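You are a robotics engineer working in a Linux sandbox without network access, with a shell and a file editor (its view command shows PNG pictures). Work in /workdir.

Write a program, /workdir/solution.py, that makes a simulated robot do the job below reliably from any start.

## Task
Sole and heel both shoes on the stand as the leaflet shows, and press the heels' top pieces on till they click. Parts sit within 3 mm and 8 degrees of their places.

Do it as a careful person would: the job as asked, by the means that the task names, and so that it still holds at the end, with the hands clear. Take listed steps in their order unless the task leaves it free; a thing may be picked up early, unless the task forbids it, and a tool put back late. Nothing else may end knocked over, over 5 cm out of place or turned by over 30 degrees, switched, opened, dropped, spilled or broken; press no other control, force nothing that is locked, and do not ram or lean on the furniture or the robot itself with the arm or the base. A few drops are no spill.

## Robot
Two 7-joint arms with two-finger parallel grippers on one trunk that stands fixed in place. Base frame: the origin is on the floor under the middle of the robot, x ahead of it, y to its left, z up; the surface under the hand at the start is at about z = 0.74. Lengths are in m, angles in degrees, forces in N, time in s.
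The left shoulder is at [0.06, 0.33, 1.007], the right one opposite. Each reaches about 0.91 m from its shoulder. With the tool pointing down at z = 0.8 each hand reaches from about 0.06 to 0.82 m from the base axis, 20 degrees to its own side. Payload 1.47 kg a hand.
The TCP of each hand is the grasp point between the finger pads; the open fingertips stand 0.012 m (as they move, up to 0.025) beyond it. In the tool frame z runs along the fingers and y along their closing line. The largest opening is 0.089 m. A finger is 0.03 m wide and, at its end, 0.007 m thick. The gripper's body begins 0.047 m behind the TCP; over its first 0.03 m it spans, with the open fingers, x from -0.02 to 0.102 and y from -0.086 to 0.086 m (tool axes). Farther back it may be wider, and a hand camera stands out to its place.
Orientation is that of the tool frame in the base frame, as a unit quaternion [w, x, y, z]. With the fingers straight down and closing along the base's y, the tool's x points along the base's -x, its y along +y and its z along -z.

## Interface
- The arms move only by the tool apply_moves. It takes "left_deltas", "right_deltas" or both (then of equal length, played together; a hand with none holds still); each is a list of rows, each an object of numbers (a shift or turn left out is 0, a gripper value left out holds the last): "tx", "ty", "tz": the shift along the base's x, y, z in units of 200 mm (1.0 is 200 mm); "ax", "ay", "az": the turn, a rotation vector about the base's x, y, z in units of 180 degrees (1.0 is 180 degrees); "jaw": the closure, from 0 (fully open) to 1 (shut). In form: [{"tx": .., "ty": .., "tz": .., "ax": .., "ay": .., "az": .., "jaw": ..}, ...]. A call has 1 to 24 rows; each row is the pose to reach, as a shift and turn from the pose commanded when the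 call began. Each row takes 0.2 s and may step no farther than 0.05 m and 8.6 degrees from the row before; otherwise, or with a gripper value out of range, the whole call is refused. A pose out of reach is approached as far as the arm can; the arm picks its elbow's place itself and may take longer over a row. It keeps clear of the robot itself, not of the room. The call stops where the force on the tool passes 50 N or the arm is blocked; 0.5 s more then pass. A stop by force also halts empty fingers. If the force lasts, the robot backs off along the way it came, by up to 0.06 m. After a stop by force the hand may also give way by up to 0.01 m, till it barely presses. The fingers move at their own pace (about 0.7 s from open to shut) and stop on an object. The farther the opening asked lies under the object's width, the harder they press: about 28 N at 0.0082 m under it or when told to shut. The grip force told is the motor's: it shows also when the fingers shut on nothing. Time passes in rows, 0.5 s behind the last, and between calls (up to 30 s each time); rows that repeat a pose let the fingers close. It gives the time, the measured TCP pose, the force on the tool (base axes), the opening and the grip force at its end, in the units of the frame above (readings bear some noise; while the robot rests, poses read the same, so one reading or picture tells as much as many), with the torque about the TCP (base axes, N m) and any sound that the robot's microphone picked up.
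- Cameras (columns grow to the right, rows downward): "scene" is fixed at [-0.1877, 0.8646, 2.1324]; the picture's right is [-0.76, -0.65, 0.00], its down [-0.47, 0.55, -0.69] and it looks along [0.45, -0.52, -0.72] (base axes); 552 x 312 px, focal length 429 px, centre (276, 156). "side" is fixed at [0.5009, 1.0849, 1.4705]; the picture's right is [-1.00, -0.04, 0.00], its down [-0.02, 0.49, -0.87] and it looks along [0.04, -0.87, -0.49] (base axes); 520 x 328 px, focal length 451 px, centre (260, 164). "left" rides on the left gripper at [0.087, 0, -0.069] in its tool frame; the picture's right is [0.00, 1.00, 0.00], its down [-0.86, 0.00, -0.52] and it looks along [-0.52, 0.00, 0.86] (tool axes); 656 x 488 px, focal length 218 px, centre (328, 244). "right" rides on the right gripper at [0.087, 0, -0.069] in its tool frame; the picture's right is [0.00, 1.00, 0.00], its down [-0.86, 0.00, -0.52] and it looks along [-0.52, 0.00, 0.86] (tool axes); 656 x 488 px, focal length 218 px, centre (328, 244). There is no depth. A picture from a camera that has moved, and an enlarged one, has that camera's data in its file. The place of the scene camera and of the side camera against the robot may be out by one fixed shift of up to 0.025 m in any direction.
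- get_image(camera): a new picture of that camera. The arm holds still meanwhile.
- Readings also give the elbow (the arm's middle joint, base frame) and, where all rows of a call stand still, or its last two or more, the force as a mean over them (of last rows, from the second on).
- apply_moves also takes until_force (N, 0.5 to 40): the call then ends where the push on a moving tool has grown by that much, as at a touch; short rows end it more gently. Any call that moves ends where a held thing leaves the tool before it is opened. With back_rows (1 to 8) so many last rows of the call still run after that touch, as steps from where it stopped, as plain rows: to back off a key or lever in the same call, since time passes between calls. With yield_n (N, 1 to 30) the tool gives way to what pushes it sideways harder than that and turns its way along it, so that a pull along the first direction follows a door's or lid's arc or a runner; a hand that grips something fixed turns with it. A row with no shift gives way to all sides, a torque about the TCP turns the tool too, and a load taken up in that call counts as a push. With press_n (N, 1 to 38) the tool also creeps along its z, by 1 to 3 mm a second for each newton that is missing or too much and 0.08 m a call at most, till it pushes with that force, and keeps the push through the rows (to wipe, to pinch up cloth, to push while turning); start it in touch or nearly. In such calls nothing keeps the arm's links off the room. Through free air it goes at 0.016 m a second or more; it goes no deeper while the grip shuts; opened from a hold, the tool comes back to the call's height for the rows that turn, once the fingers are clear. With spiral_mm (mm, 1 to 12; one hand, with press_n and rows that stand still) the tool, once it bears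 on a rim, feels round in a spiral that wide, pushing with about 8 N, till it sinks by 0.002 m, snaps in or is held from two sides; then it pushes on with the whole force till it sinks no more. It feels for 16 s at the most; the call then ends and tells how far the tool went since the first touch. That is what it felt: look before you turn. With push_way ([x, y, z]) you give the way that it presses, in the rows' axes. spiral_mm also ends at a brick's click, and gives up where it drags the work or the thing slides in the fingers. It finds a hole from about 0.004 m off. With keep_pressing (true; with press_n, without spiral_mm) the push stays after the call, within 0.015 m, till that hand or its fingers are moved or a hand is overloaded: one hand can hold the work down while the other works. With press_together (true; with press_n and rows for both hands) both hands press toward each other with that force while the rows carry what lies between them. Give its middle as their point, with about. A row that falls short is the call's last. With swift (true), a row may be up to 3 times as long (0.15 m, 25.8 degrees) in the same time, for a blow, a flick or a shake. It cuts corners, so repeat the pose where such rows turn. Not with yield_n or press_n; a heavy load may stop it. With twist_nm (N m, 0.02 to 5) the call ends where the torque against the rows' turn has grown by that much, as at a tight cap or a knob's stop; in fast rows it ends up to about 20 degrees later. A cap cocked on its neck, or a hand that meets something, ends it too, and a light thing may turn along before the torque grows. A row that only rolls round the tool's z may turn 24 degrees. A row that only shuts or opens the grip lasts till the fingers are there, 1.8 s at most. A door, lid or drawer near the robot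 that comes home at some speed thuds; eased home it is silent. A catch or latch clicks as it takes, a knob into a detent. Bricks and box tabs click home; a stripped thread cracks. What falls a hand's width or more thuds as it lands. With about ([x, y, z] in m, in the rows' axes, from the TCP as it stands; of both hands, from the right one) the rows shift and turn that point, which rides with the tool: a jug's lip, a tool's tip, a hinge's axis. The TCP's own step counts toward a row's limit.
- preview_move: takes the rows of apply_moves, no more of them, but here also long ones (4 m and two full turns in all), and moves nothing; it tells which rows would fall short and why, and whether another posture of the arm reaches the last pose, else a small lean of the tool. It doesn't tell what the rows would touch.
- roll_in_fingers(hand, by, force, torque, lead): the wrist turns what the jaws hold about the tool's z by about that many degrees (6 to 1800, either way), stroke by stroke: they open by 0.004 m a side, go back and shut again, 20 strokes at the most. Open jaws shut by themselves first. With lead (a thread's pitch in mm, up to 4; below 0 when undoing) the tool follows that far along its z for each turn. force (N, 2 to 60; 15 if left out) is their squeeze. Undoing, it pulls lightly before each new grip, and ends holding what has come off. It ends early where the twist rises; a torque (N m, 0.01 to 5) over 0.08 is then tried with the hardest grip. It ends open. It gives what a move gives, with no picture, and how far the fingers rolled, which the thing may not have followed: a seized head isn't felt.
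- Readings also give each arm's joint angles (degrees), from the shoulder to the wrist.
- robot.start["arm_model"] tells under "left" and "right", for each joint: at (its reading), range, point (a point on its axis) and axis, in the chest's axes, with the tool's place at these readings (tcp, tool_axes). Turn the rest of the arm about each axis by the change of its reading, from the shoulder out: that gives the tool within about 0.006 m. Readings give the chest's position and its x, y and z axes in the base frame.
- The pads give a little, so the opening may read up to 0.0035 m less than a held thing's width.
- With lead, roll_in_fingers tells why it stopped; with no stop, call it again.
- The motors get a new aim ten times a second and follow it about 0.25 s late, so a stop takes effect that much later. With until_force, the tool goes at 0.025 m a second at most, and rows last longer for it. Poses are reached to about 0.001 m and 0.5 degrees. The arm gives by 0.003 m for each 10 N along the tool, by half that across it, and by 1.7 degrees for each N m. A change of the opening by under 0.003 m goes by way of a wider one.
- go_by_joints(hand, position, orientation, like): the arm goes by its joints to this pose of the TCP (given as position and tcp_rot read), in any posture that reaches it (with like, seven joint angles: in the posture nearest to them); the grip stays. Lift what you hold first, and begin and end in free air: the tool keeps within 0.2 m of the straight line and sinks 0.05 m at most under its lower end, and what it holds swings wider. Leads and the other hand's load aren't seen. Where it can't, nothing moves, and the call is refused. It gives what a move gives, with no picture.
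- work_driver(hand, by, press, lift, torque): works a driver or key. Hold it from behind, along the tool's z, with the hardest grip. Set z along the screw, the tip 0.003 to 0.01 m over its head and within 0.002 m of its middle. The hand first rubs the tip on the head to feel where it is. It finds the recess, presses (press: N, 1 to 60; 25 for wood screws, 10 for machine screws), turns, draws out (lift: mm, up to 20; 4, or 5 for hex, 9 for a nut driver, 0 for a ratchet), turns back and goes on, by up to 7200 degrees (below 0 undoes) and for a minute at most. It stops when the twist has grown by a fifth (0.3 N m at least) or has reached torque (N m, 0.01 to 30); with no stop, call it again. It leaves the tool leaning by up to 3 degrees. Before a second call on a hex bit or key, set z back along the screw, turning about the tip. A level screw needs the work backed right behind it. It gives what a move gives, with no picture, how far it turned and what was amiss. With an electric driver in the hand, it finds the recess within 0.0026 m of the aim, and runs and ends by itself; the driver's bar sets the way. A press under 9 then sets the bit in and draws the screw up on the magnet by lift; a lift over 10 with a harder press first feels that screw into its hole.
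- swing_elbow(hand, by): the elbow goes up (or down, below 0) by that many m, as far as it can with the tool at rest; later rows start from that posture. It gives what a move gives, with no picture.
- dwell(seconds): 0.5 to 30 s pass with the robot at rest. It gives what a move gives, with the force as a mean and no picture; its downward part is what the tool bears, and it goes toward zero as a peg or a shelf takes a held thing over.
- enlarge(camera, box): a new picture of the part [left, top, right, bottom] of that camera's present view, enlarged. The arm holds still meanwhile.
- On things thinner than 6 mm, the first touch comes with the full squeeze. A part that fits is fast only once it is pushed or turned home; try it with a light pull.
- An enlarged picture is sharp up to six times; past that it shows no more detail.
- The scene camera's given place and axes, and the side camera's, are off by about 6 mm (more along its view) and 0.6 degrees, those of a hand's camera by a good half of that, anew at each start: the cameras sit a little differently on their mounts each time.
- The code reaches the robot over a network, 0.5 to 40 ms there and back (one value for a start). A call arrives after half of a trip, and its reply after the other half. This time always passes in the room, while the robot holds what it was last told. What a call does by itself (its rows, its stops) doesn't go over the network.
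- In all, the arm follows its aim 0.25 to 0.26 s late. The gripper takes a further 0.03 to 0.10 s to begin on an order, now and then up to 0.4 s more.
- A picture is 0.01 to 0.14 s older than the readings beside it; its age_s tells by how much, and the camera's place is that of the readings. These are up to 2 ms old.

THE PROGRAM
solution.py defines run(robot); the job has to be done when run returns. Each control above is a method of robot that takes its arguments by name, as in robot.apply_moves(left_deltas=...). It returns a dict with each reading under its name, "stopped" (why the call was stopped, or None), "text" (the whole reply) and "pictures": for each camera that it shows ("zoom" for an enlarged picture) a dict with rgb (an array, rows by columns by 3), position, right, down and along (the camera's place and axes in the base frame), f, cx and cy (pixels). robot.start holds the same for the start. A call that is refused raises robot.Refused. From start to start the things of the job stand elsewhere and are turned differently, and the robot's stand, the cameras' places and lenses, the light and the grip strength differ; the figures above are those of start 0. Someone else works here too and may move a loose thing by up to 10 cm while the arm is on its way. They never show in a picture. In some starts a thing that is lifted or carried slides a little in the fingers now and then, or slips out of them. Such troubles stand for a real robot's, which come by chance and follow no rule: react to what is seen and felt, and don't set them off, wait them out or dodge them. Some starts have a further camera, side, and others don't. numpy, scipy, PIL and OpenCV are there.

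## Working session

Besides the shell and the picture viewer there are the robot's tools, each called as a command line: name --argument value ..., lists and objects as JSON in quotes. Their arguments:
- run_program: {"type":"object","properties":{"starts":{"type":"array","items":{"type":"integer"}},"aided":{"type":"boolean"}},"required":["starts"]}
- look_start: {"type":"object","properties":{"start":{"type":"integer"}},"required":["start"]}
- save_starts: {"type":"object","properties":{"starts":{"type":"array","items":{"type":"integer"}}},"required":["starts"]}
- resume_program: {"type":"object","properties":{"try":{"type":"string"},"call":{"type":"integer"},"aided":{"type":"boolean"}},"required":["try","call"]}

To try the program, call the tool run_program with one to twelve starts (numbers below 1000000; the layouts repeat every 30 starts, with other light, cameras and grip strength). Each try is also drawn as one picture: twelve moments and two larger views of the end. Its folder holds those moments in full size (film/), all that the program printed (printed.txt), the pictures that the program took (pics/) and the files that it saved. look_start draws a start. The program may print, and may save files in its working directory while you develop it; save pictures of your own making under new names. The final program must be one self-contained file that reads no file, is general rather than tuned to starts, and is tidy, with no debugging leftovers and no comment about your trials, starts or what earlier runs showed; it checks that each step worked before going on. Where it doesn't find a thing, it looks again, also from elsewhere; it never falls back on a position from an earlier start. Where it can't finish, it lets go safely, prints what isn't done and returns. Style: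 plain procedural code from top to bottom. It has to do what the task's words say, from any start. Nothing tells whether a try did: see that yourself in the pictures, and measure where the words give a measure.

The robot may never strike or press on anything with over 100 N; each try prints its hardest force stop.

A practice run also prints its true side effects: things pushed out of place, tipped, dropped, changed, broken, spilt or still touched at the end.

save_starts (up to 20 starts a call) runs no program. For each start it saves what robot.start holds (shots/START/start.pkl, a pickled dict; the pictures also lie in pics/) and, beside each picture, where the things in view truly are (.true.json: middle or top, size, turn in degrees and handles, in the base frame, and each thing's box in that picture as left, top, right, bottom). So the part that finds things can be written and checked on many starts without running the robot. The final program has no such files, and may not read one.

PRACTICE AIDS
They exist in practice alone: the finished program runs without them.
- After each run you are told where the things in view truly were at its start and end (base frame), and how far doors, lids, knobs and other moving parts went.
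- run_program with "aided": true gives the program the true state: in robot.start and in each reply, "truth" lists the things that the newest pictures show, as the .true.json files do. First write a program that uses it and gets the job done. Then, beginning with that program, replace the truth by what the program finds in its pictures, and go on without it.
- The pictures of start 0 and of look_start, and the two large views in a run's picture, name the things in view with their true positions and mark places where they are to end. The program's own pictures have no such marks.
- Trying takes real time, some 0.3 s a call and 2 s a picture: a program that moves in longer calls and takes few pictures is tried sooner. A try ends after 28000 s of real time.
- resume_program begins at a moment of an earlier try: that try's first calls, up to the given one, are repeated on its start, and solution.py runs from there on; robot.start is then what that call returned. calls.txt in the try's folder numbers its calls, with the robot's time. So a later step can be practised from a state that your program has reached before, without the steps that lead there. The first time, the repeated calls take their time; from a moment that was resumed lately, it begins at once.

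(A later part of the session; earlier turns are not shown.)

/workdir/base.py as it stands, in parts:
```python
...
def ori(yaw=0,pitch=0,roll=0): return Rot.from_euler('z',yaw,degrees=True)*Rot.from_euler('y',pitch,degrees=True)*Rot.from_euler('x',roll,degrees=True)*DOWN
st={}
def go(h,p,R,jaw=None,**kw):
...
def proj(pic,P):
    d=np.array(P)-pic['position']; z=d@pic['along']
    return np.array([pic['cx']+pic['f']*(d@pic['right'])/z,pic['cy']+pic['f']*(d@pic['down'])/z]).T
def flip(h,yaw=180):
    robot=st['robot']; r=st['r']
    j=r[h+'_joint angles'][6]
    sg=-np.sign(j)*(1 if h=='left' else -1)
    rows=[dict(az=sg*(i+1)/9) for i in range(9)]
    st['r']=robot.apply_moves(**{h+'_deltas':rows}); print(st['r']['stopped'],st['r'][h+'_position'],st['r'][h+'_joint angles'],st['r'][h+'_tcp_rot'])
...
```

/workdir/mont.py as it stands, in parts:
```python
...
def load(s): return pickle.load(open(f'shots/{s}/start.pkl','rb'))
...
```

View /workdir/v/m1.png

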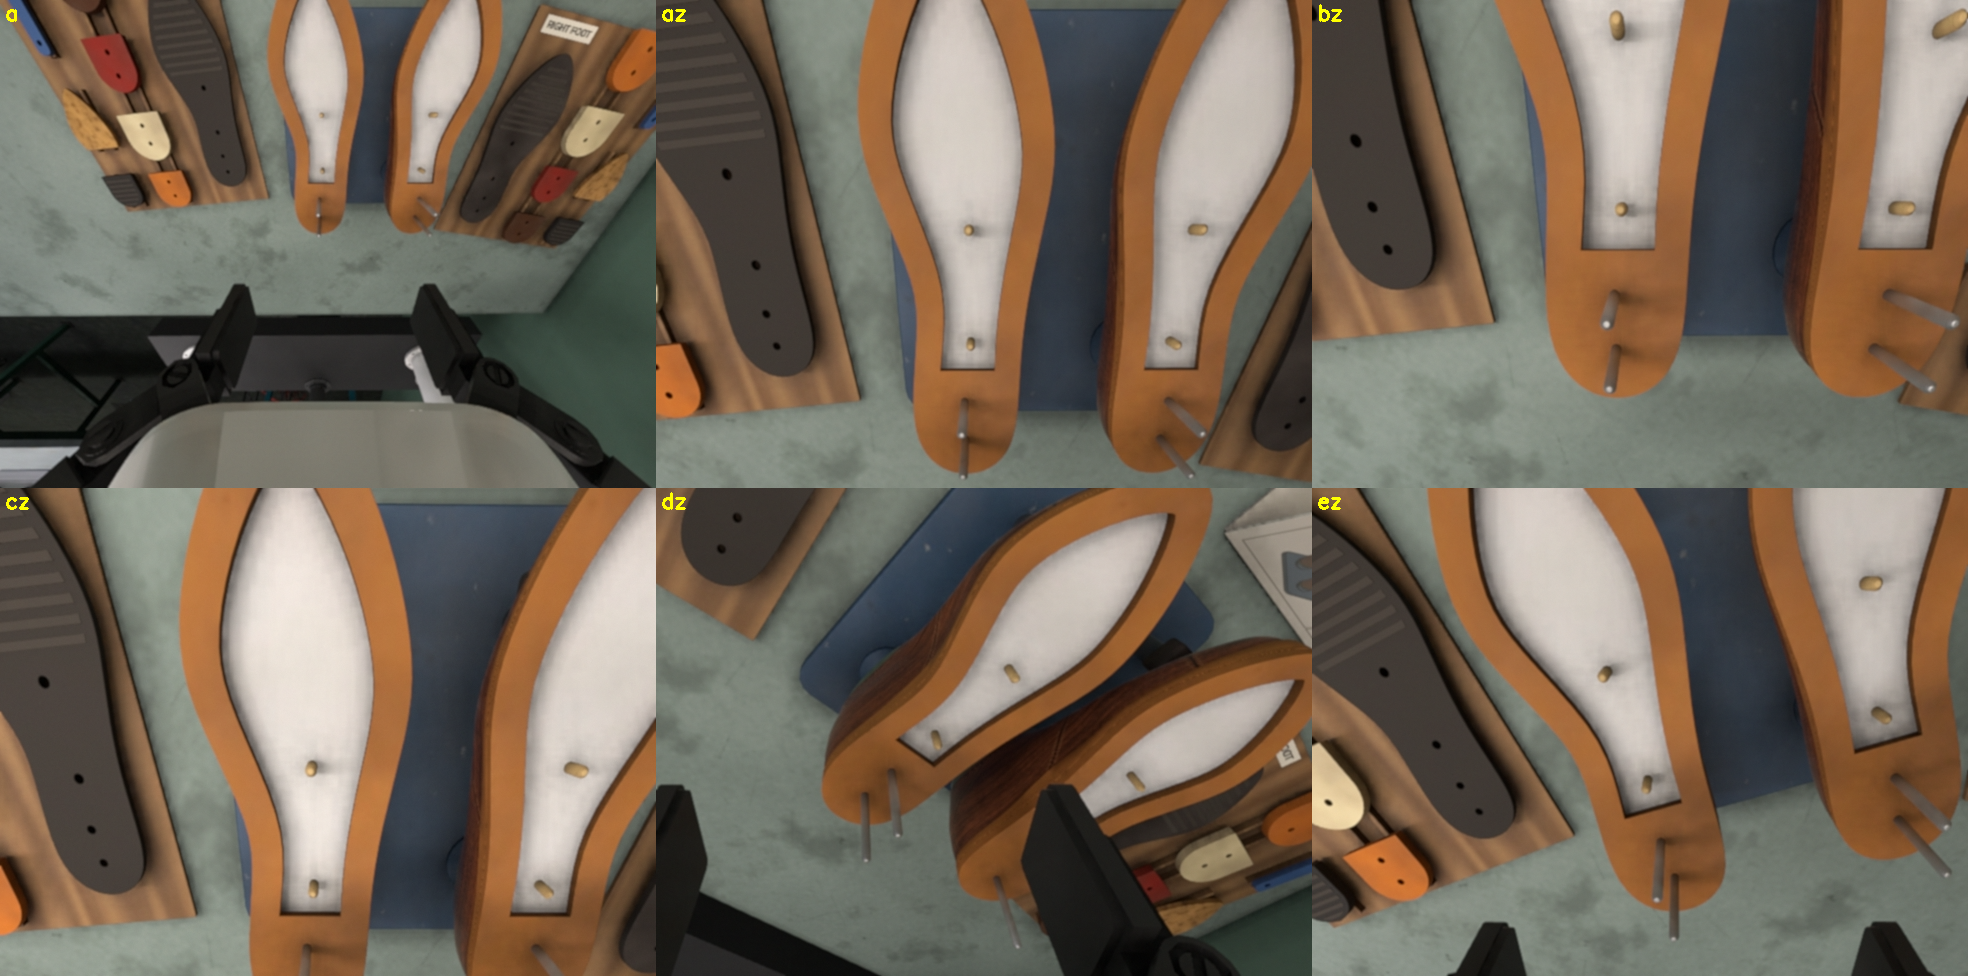

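View /workdir/v/m2.png

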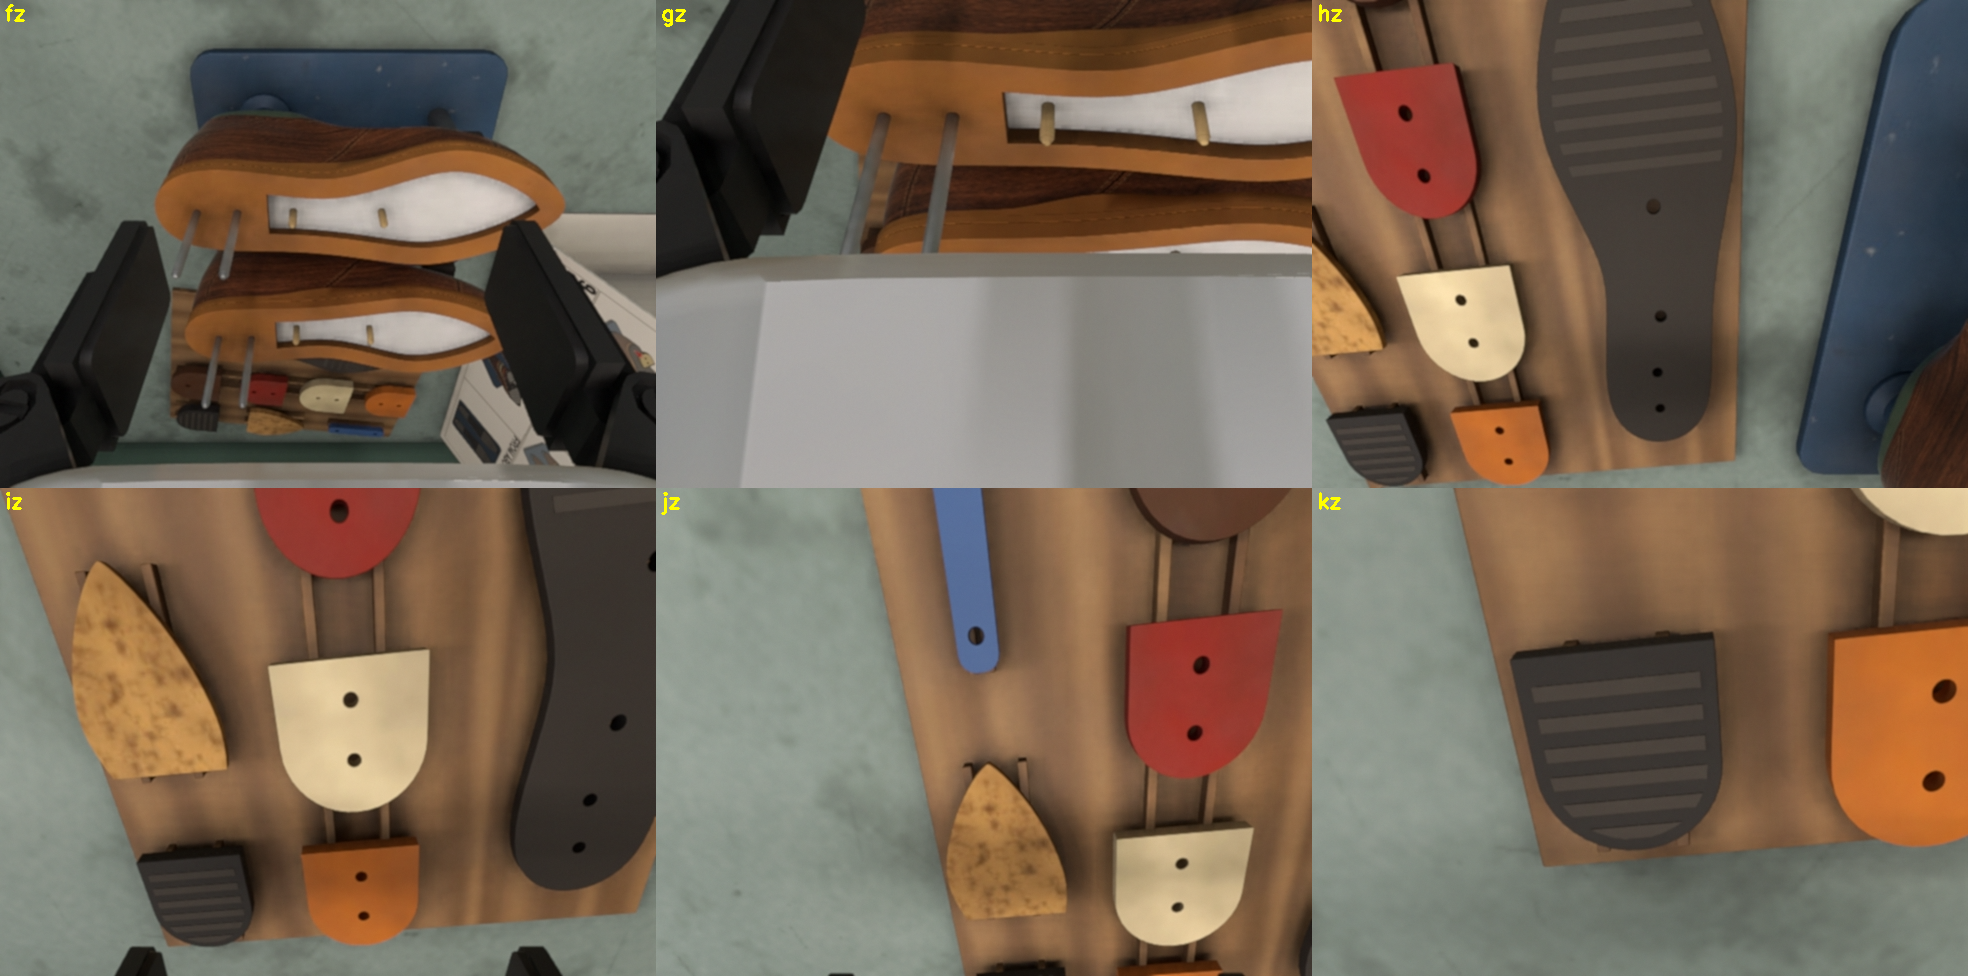

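View /workdir/v/m3.png

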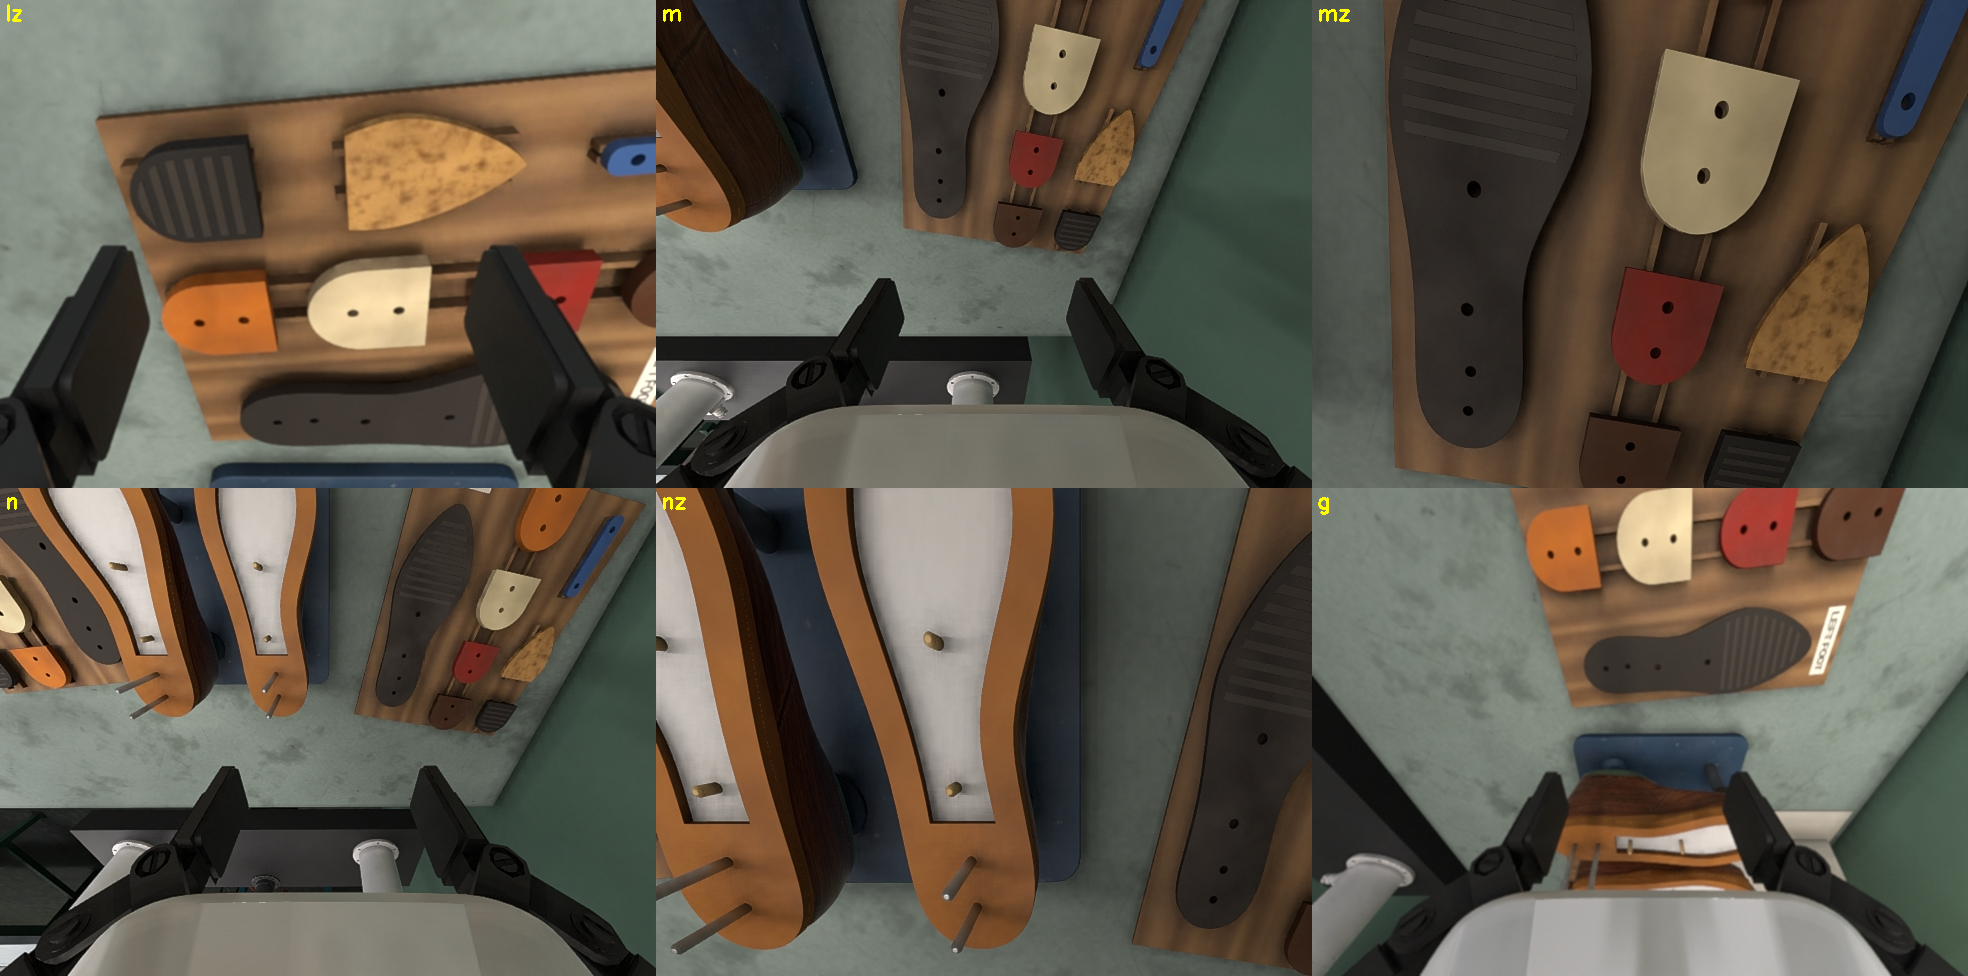

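```bash
cd /workdir; cat >> base.py <<'E'
def oriT(yaw=0,tilt=0,roll=0):
    return Rot.from_euler('z',yaw,degrees=True)*Rot.from_euler('x',roll,degrees=True)*Rot.from_euler('y',-tilt,degrees=True)*ori(180)
def aim(h,name,P,dist,yaw,tilt,roll=0,size=0.06,ang=0):
    """camera at dist from P; P seen ang degrees above the picture's middle"""
    R=oriT(yaw,tilt,roll); a=np.radians(31.15-ang)
    d=R.apply([-np.sin(a),0,np.cos(a)])
    p=np.array(P)-dist*d-R.apply([0.087,0,-0.069])
    r=go(h,p,R)
    st['robot'].dwell(seconds=0.5)
    z=st['robot'].get_image(camera=h)['pictures'][h]
    u,v=proj(z,P); half=218*size/dist/np.cos(np.radians(ang))**2*1.35; hh=half*488/656
    half=min(half,327); hh=min(hh,243)
    u=np.clip(u,half,656-half); v=np.clip(v,hh,488-hh)
    q=st['robot'].enlarge(camera=h,box=[int(u-half),int(v-hh),int(u+half),int(v+hh)])
    st.setdefault('pics',{})[name]=z; st['pics'][name+'z']=q['pictures']['zoom']
    pickle.dump(st['pics'],open('pics.pkl','wb'))
E
cat base.py > solution.py; cat >> solution.py <<'E'
def run(robot):
    st['robot']=robot; st['r']=robot.start
    flip('left'); flip('right')
    h='right'
    go(h,[0.5,-0.25,1.05],oriT(0,20))
    S=[0.64,-0.15,0.87]
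    aim(h,'s0',S,0.22,0,30,size=0.13)
    aim(h,'s1',S,0.22,50,15,size=0.13)
    aim(h,'s2',S,0.22,-40,15,size=0.13)
    aim(h,'s3',S,0.22,90,25,size=0.11)
    aim(h,'s4',[0.56,-0.15,0.89],0.2,90,0,size=0.05)
    aim(h,'s5',[0.56,-0.15,0.89],0.2,20,0,size=0.05)
    aim(h,'s6',[0.56,-0.15,0.89],0.2,0,30,25,size=0.05)
    aim(h,'s7',[0.70,-0.15,0.87],0.2,0,30,size=0.06)
    aim(h,'s8',[0.64,-0.04,0.87],0.22,40,30,size=0.13)
    go(h,[0.55,-0.33,1.0],oriT(0,20))
    aim(h,'o0',[0.635,-0.319,0.762],0.22,0,30,size=0.135)
    aim(h,'o1',[0.57,-0.31,0.762],0.17,0,30,size=0.07)
    aim(h,'o2',[0.70,-0.33,0.762],0.17,0,30,size=0.07)
    aim(h,'o3',[0.635,-0.319,0.762],0.28,-60,20,size=0.11)
    for n,P in dict(brown=[0.501,-0.4,0.763],red=[0.584,-0.414,0.763],cream=[0.662,-0.427,0.763],orange=[0.745,-0.442,0.763],shank=[0.708,-0.517,0.76],cork=[0.598,-0.499,0.76],top=[0.493,-0.48,0.763]).items():
        aim(h,n+'0',P,0.16,-10,30,size=0.045)
    for n,P in dict(top=[0.493,-0.48,0.763],cork=[0.598,-0.499,0.76],red=[0.584,-0.414,0.763]).items():
        aim(h,n+'1',P,0.19,-10,0,size=0.045)
    aim(h,'t0',[0.6,-0.45,0.76],0.25,40,20,size=0.14)
    aim(h,'t1',[0.6,-0.45,0.76],0.25,-40,20,size=0.14)
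E
```

```text
(no output)
```

run_program --starts '[6]'

```text
start 6: the program ran to its end; ended at 91 s after 104 calls; force stops 0; side effects: none; picture: runs/007_start6/film.png
truly, at the start (base frame, m): blue shank middle [0.708, -0.517, 0.757], turned -10.0 degrees; right-foot cork filler middle [0.598, -0.499, 0.757], turned -10.0 degrees; right-foot treaded outsole middle [0.635, -0.319, 0.758], turned -10.0 degrees; cream heel lift middle [0.662, -0.427, 0.758], turned -10.0 degrees; brown heel lift middle [0.501, -0.4, 0.758], turned -10.0 degrees; orange heel lift middle [0.745, -0.442, 0.758], turned -10.0 degrees; red heel lift middle [0.584, -0.414, 0.758], turned -10.0 degrees; blue shank middle [0.793, 0.328, 0.757], turned 5.0 degrees; left-foot cork filler middle [0.682, 0.318, 0.757], turned 5.0 degrees; left-foot treaded outsole middle [0.705, 0.136, 0.758], turned 5.0 degrees; cream heel lift middle [0.659, 0.234, 0.758], turned 5.0 degrees; brown heel lift middle [0.823, 0.249, 0.758], turned 5.0 degrees; orange heel lift middle [0.579, 0.226, 0.758], turned 5.0 degrees; red heel lift middle [0.743, 0.242, 0.758], turned 5.0 degrees; black heel top piece middle [0.493, -0.48, 0.759], turned -10.0 degrees; black heel top piece middle [0.576, 0.308, 0.759], turned 5.0 degrees
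truly, at the end (base frame, m): blue shank middle [0.708, -0.517, 0.757], turned -10.0 degrees; right-foot cork filler middle [0.598, -0.499, 0.757], turned -10.0 degrees; right-foot treaded outsole middle [0.635, -0.319, 0.758], turned -10.0 degrees; cream heel lift middle [0.662, -0.427, 0.758], turned -10.0 degrees; brown heel lift middle [0.501, -0.4, 0.758], turned -10.0 degrees; orange heel lift middle [0.745, -0.442, 0.758], turned -10.0 degrees; red heel lift middle [0.584, -0.414, 0.758], turned -10.0 degrees; blue shank middle [0.793, 0.328, 0.757], turned 5.0 degrees; left-foot cork filler middle [0.682, 0.318, 0.757], turned 5.0 degrees; left-foot treaded outsole middle [0.705, 0.136, 0.758], turned 5.0 degrees; cream heel lift middle [0.659, 0.234, 0.758], turned 5.0 degrees; brown heel lift middle [0.823, 0.249, 0.758], turned 5.0 degrees; orange heel lift middle [0.579, 0.226, 0.758], turned 5.0 degrees; red heel lift middle [0.743, 0.242, 0.758], turned 5.0 degrees; black heel top piece middle [0.493, -0.48, 0.759], turned -10.0 degrees; black heel top piece middle [0.576, 0.308, 0.759], turned 5.0 degrees
None [0.3946, 0.5499, 1.1273] [-31.2, -14.0, -1.8, 105.2, -0.5, 88.8, -33.0] [0.0, 1.0, -0.001, -0.001]
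None [0.3963, -0.2388, 1.0473] [25.5, -25.8, -8.4, 128.2, -3.7, 77.4, 19.0] [-0.001, 1.0, -0.003, -0.001]
None [0.5003, -0.2525, 1.0515] [24.3, -21.3, -11.0, 130.2, -11.1, 51.9, 18.6]
None [0.6005, -0.1495, 0.9851] [25.2, 1.9, -5.0, 122.6, -20.1, 28.5, 35.3]
None [0.638, -0.1524, 0.9925] [14.4, 16.2, -0.1, 96.0, 10.7, 56.1, -41.1]
None [0.6374, -0.1473, 0.9923] [33.0, 20.5, -13.1, 89.5, -9.7, 63.5, 64.8]
None [0.6403, -0.1751, 0.9883] [4.1, 22.1, 2.5, 88.1, 25.9, 69.0, -92.5]
None [0.5593, -0.1328, 0.9938] [19.1, 11.8, 2.7, 97.9, -0.8, 70.1, -67.8]
None [0.5765, -0.1451, 0.992] [22.7, 14.5, -3.5, 94.5, 1.1, 71.1, -1.2]
None [0.5232, -0.1916, 0.9765] [25.2, -15.4, -9.0, 145.3, 37.6, 17.0, -10.7]
None [0.6641, -0.1477, 0.9681] [20.1, 13.9, -1.8, 110.5, -19.0, 28.2, 33.3]
None [0.6108, -0.0658, 0.9854] [8.9, 9.1, 15.9, 114.7, 11.4, 27.8, -24.9]
None [0.5502, -0.3316, 1.0007] [-4.1, -10.7, 3.6, 129.5, 1.9, 41.2, -1.8]
None [0.5974, -0.3168, 0.8768] [-2.1, 7.5, 2.5, 137.8, -8.9, 4.8, 9.1]
None [0.5315, -0.3106, 0.8309] [22.2, 6.2, -24.8, 150.9, -26.2, -7.5, 25.3]
None [0.6655, -0.3312, 0.8297] [-8.6, 24.4, 6.4, 122.9, -18.6, 3.1, 14.9]
None [0.6312, -0.3141, 0.9396] [20.9, 15.6, -14.6, 105.9, -18.4, 52.2, 77.3]
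None [0.4624, -0.3928, 0.821] [-100.3, -6.3, 80.3, 160.8, -47.6, -14.1, 41.1]
None [0.548, -0.4055, 0.8188] [-7.4, 11.5, 5.3, 145.6, 33.3, -8.0, -26.7]
None [0.6271, -0.4214, 0.8207] [4.2, 22.0, -8.9, 129.1, 29.6, -0.9, -22.6]
None [0.7062, -0.4366, 0.8211] [3.8, 33.2, -11.6, 110.2, 26.5, 8.1, -19.6]
None [0.6707, -0.5113, 0.8147] [-12.3, 30.7, -2.0, 114.3, 29.6, 5.8, -32.4]
None [0.5636, -0.4909, 0.8153] [-30.3, 16.9, 18.0, 137.5, 38.6, -4.8, -43.7]
None [0.452, -0.4718, 0.8208] [-105.6, 11.6, 93.6, 158.7, 47.4, -12.4, -54.3]
None [0.5065, -0.4839, 0.8558] [-129.9, -29.1, 106.1, 123.5, 35.5, 53.5, -34.3]
None [0.6105, -0.5013, 0.8551] [-150.6, -44.1, 120.2, 97.0, 41.7, 64.4, -33.2]
None [0.5912, -0.4159, 0.8568] [-135.2, -37.9, 116.6, 107.7, 39.5, 59.8, -25.6]
None [0.5953, -0.4572, 0.9123] [-148.7, -20.1, 125.0, 113.3, 43.8, 53.1, -86.9]
None [0.5918, -0.4438, 0.9094] [-114.2, -36.9, 98.8, 121.8, 42.5, 39.8, 1.8]
```

```bash
cd /workdir; cat > tl.py <<'E'
import pickle,cv2,numpy as np
def mont(ims,f,labels=None,cols=3,size=(656,488)):
    ims=[cv2.resize(np.ascontiguousarray(i[:,:,::-1]),size,interpolation=cv2.INTER_AREA) for i in ims]
    for k,i in zip(labels or [],ims): cv2.putText(i,str(k),(5,20),0,0.6,(0,255,255),2)
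    while len(ims)%cols: ims.append(ims[0]*0)
    cv2.imwrite(f,np.vstack([np.hstack(ims[i:i+cols]) for i in range(0,len(ims),cols)]))
E
python3 -c "
from tl import *
P=pickle.load(open('runs/007_start6/pics.pkl','rb'))
k=['s%dz'%i for i in range(9)]; mont([P[a]['rgb'] for a in k],'v/m1.png',k)
k=['o0z','o1z','o2z','brown0z','shank0z','cork0z','top0z','top1z','t0z']; mont([P[a]['rgb'] for a in k],'v/m2.png',k)
"
```

```text
(no output)
```

View /workdir/v/m1.png

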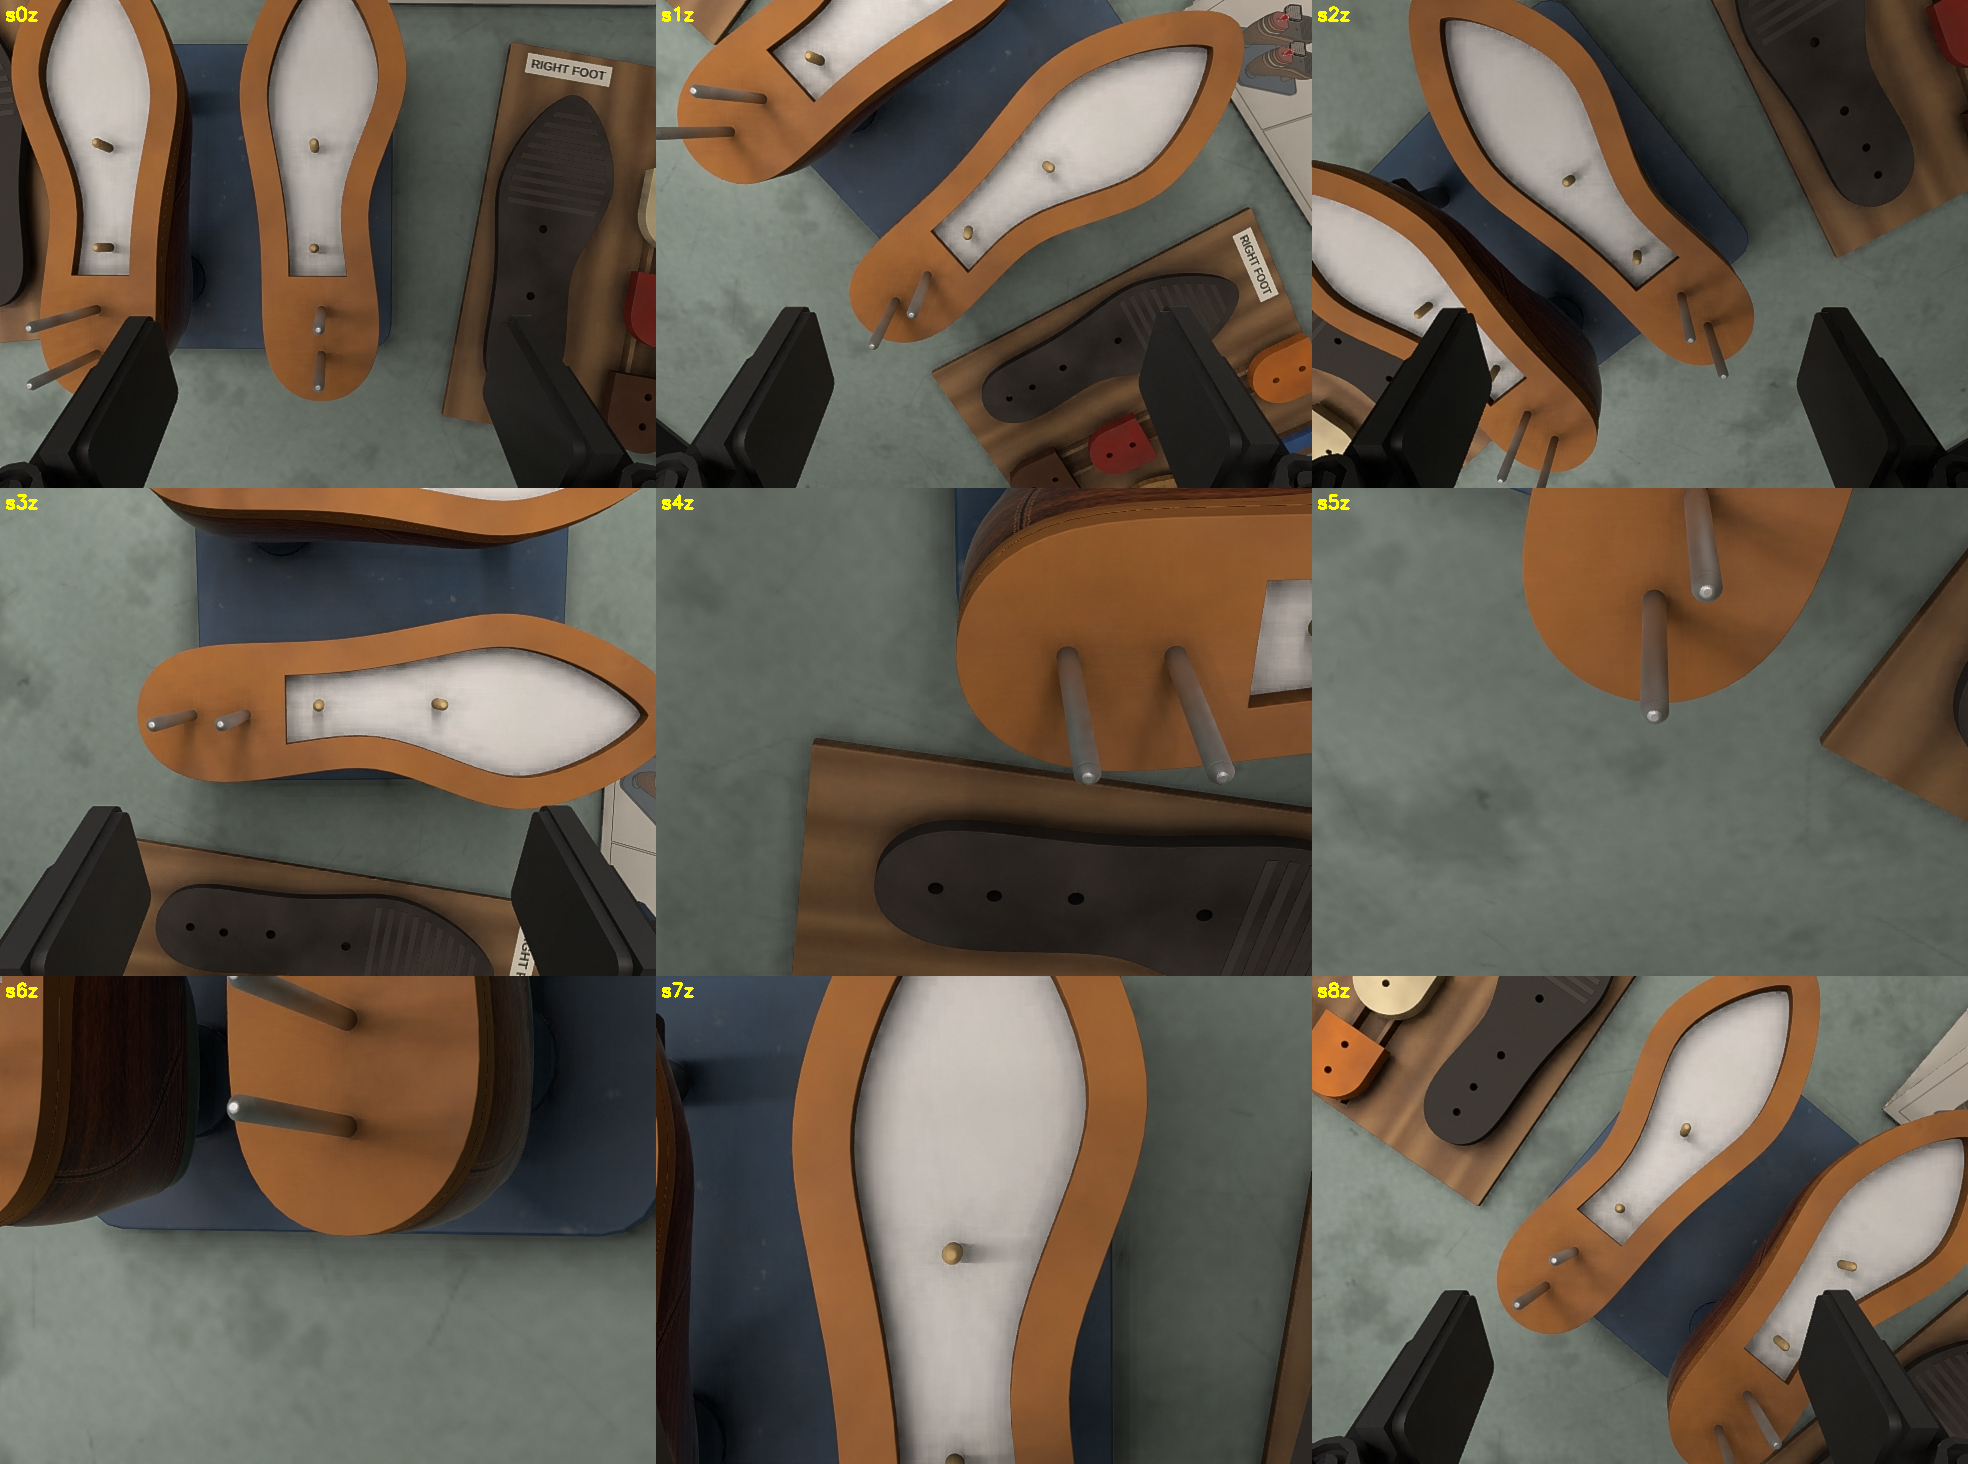

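View /workdir/v/m2.png

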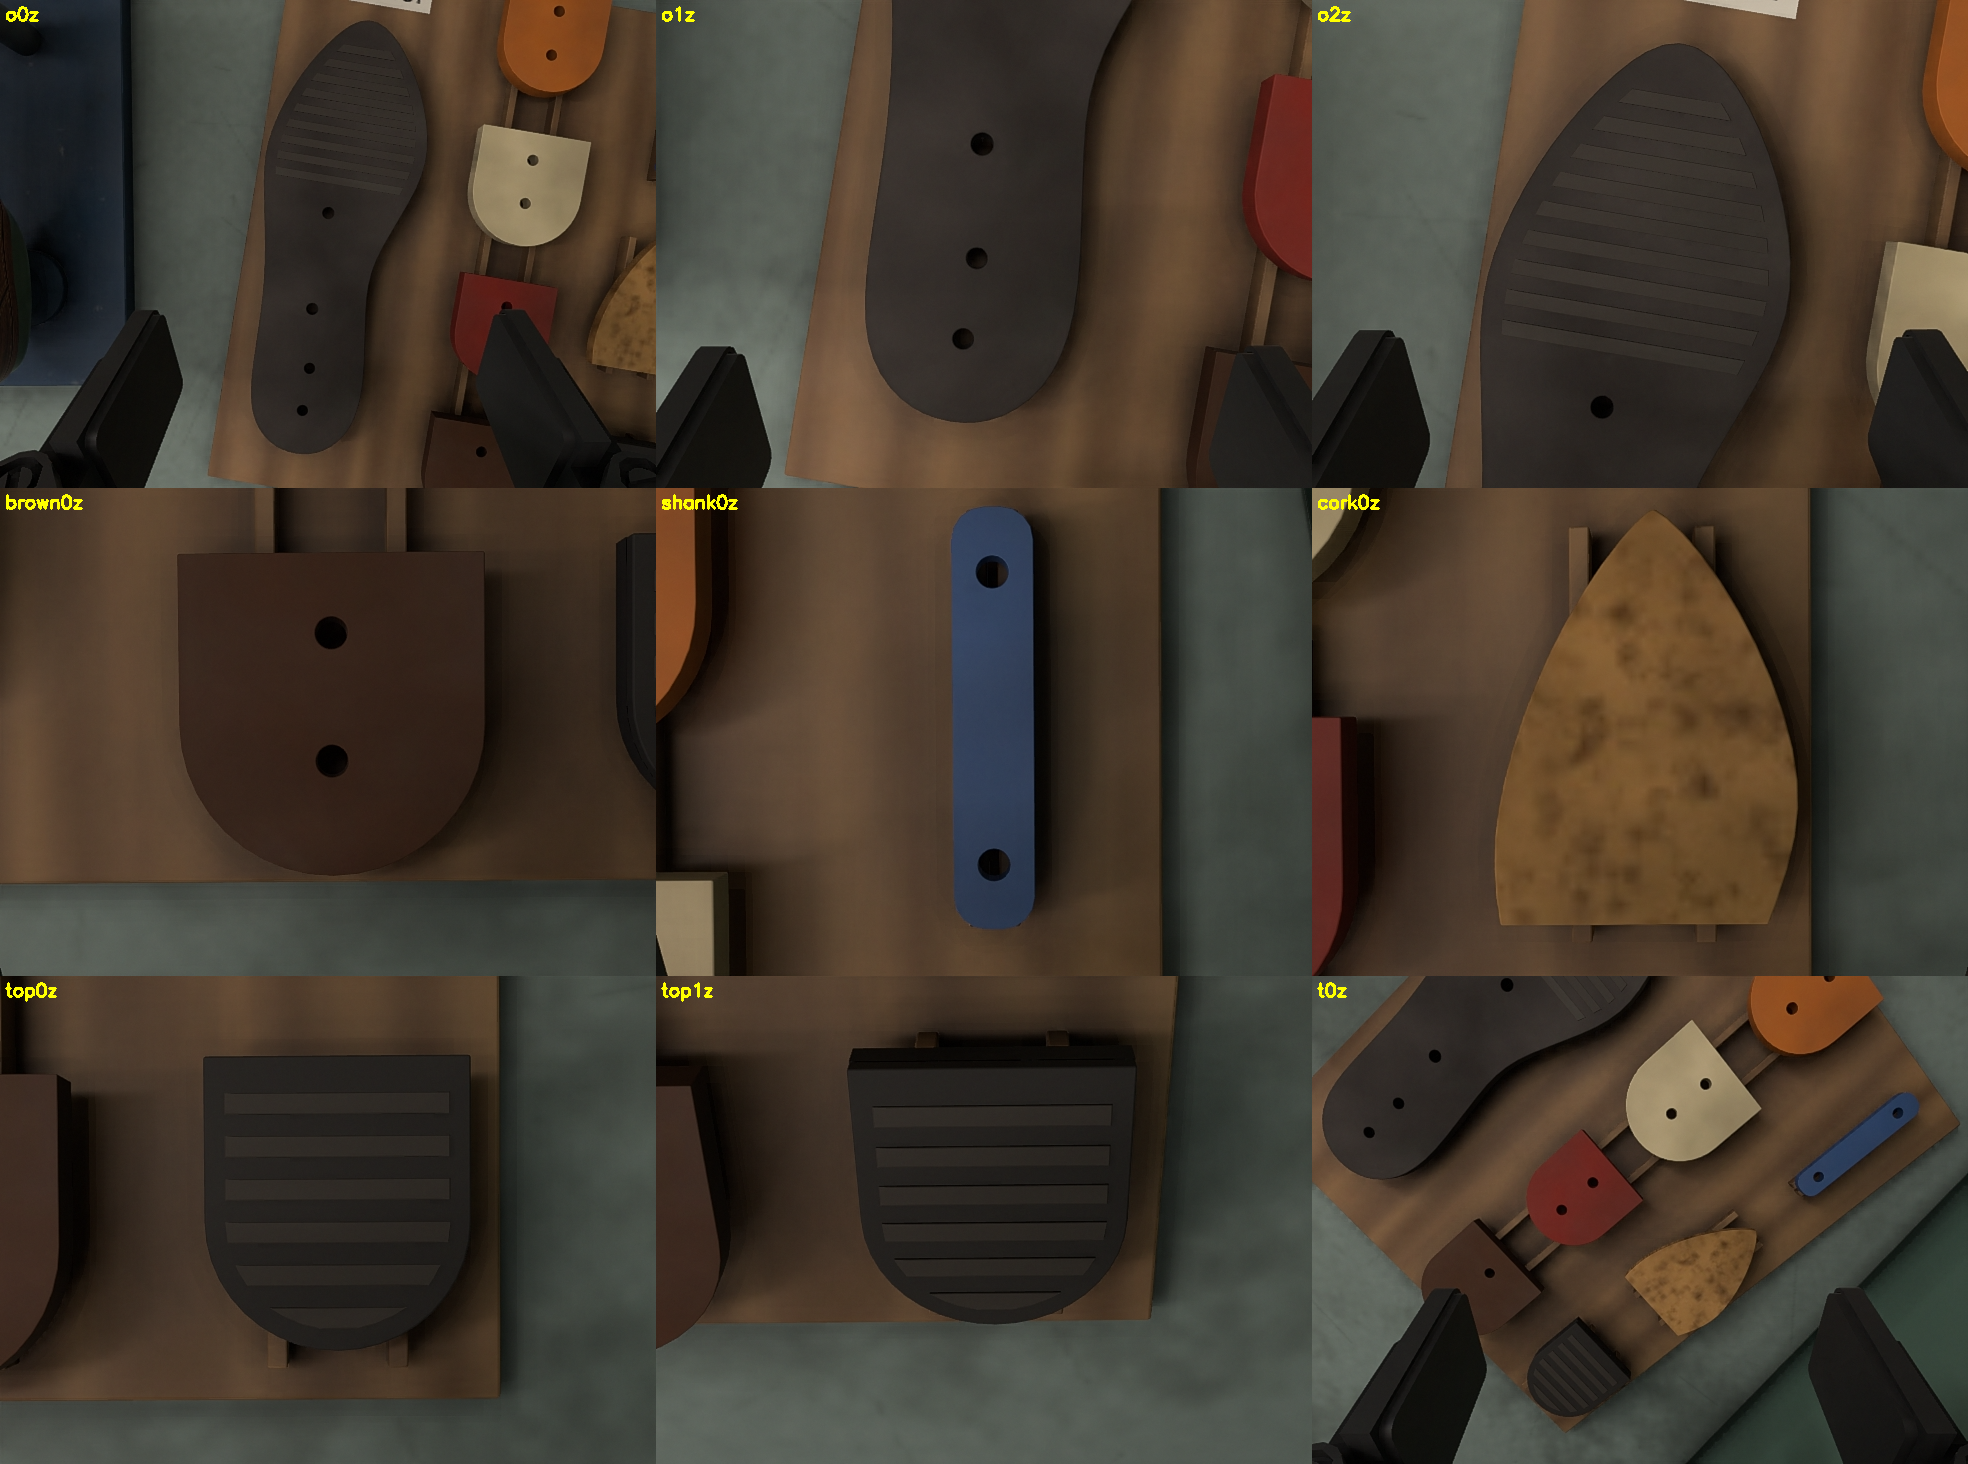

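```bash
cd /workdir; cat > ba0.py <<'E'
from tl import *
from scipy.optimize import least_squares
from scipy.spatial.transform import Rotation as Rot
P=pickle.load(open('runs/007_start6/pics.pkl','rb'))
def cam(p,c):
    R=np.array([p['right'],p['down'],p['along']]).T
    U,_,V=np.linalg.svd(R); R=U@V
    return p['position']+R@c[:3], R@Rot.from_rotvec(c[3:6]).as_matrix(), p['f']*(1+c[6])
def proj(p,c,X):
    o,R,f=cam(p,c); d=(np.asarray(X)-o)@R
    return np.stack([p['cx']+f*d[...,0]/d[...,2],p['cy']+f*d[...,1]/d[...,2]],-1)
def back(p,c,uv,z):
    o,R,f=cam(p,c); uv=np.asarray(uv,float); d=np.stack([(uv[...,0]-p['cx'])/f,(uv[...,1]-p['cy'])/f,np.ones(uv.shape[:-1])],-1)@R.T
    return o+d*((z-o[2])/d[...,2])[...,None]
OFF=0.5
def rect(p,c,ctr,yaw,hx,hy,res):
    xs=np.arange(-hx,hx+res/2,res); ys=np.arange(-hy,hy+res/2,res)
    X,Y=np.meshgrid(xs,ys); a=np.radians(yaw)
    W=np.stack([ctr[0]+X*np.cos(a)-Y*np.sin(a),ctr[1]+X*np.sin(a)+Y*np.cos(a),0*X+ctr[2]],-1)
    uv=(proj(p,c,W)-OFF).astype(np.float32)
    return cv2.remap(p['rgb'],uv[...,0],uv[...,1],cv2.INTER_CUBIC,borderValue=(255,255,255)),W
if __name__=='__main__':
    c=np.zeros(7)
    H=[back(P['o0z'],c,uv,0.762) for uv in [(328,213),(312,309),(309,368),(302,410)]]
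    H+=[back(P['o0z'],c,uv,0.763) for uv in [(533,160),(525,203),(559,11),(551,55)]]
    H+=[back(P['t0z'],c,(u-1312,v-976),0.763) for u,v in [(1592,1182),(1561,1210)]]
    H+=[back(P['brown0z'],c,(u,v-488),0.763) for u,v in [(331,632),(332,760)]]
    H=np.array(H)
    for it in range(4):
        obs=[]
        for k,p in P.items():
            for i,h in enumerate(H):
                uv=proj(p,c,h)
                if not(10<uv[0]<p['rgb'].shape[1]-10 and 10<uv[1]<p['rgb'].shape[0]-10): continue
                if p['f']/np.linalg.norm(h-p['position'])<1200: continue
                im,W=rect(p,c,h,0,*([0.011]*2 if it==0 else [0.006]*2),0.0001)
                g=cv2.GaussianBlur(im.astype(np.float32).sum(2),(0,0),1)
                m=(g<(np.median(g)+np.percentile(g,2))/2).astype(np.uint8)
                cs,_=cv2.findContours(m,cv2.RETR_EXTERNAL,cv2.CHAIN_APPROX_NONE)
                for q in cs:
                    A=cv2.contourArea(q); (x,y),r=cv2.minEnclosingCircle(q)
                    if 26<r<34 and A/(np.pi*r*r)>0.88:
                        M=cv2.moments(q); X=W[0,0]+np.array([M['m10']/M['m00'],M['m01']/M['m00'],0])*1e-4
                        obs.append((k,i,proj(p,c,X),r))
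        def res(x):
            Hs=x[7:].reshape(-1,3)
            return np.r_[np.concatenate([(proj(P[k],x[:7],Hs[i])-uv)/P[k]['f']*np.linalg.norm(Hs[i]-P[k]['position'])*1000 for k,i,uv,_ in obs]),x[6]*FP]
        for FP in (0,1e4):
            s=least_squares(res,np.r_[c,H.ravel()],loss='soft_l1',f_scale=0.15,x_scale=1e-3)
            print(len(obs),'rms mm',np.sqrt(np.mean(s.fun**2)),np.round(s.x[:3]*1000,2),np.round(np.degrees(s.x[3:6]),3),s.x[6])
        c=s.x[:7]; H=s.x[7:].reshape(-1,3)
    print(np.round(H,4),np.mean([o[3] for o in obs]))
    r=s.fun[:-1].reshape(-1,2)
    for k in P:
        m=[j for j,o in enumerate(obs) if o[0]==k]
        if m: print(k,len(m),np.round(r[m].mean(0),2),np.round(r[m].std(0),2))
    print(np.round(np.linalg.norm(np.diff(H,axis=0),axis=1)*1000,2))
    np.save('c6.npy',c)
E
python3 ba0.py
```

```text
82 rms mm 0.07927465186333367 [ 0.09  3.98 -0.11] [ 0.102 -0.287  0.137] 0.00011202448171623996
82 rms mm 0.07927927711583886 [ 0.09  3.98 -0.09] [ 0.102 -0.287  0.137] 1.536676837321257e-08
80 rms mm 0.07993373570870525 [ 0.1   4.02 -0.13] [ 0.11  -0.285  0.139] 0.00023353837529907048
80 rms mm 0.0799548122852191 [ 0.1   4.02 -0.08] [ 0.111 -0.286  0.139] 3.357827732903989e-08
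80 rms mm 0.08001390765817899 [ 0.1   4.02 -0.13] [ 0.11  -0.286  0.139] 0.00023835731610596814
80 rms mm 0.08003767863944004 [ 0.1   4.02 -0.08] [ 0.111 -0.286  0.138] 3.4262867914262966e-08
80 rms mm 0.08011807586049434 [ 0.1   4.02 -0.13] [ 0.11  -0.286  0.138] 0.00021380804911322982
80 rms mm 0.0801331542146217 [ 0.1   4.02 -0.08] [ 0.11  -0.286  0.138] 3.0699198160279246e-08
[[ 0.6491 -0.3176  0.7618]
 [ 0.5959 -0.3084  0.7619]
 [ 0.5627 -0.3068  0.7619]
 [ 0.539  -0.3027  0.7619]
 [ 0.6774 -0.4301  0.7632]
 [ 0.6538 -0.426   0.7631]
 [ 0.7582 -0.4441  0.7633]
 [ 0.7346 -0.44    0.7632]
 [ 0.5966 -0.4162  0.763 ]
 [ 0.5729 -0.4121  0.7631]
 [ 0.5158 -0.4022  0.763 ]
 [ 0.4921 -0.3981  0.763 ]] 30.79250020980835
s3z 4 [ 0.12 -0.02] [0.06 0.02]
s4z 4 [ 0.06 -0.04] [0.02 0.02]
o0z 9 [0.03 0.13] [0.05 0.06]
o1 3 [-0.03 -0.06] [0.02 0.05]
o1z 2 [-0.04 -0.09] [0.   0.04]
o2 1 [-0.06  0.04] [0. 0.]
o2z 1 [-0.04  0.02] [0. 0.]
o3z 6 [0.09 0.06] [0.07 0.05]
brown0 3 [0.06 0.01] [0.03 0.01]
brown0z 2 [0.07 0.01] [0.01 0.02]
red0 4 [-0.05 -0.08] [0.01 0.04]
red0z 2 [-0.01 -0.05] [0.01 0.01]
cream0 2 [ 0.   -0.08] [0.01 0.02]
cream0z 2 [ 0.01 -0.03] [0.   0.01]
orange0 3 [0.01 0.  ] [0.03 0.  ]
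orange0z 2 [0.04 0.03] [0.   0.02]
shank0 2 [-0.05 -0.07] [0.   0.03]
cork0 2 [-0.    0.02] [0.   0.01]
top0 2 [-0.04  0.03] [0.03 0.  ]
red1 2 [0.14 0.1 ] [0.01 0.03]
red1z 2 [0.14 0.02] [0.01 0.02]
t0z 9 [-0.09  0.05] [0.04 0.04]
t1z 11 [-0.07 -0.11] [0.03 0.06]
[ 54.02  33.28  24.01 188.13  23.99 105.94  23.93 140.05  23.99  57.98
  24.05]
```

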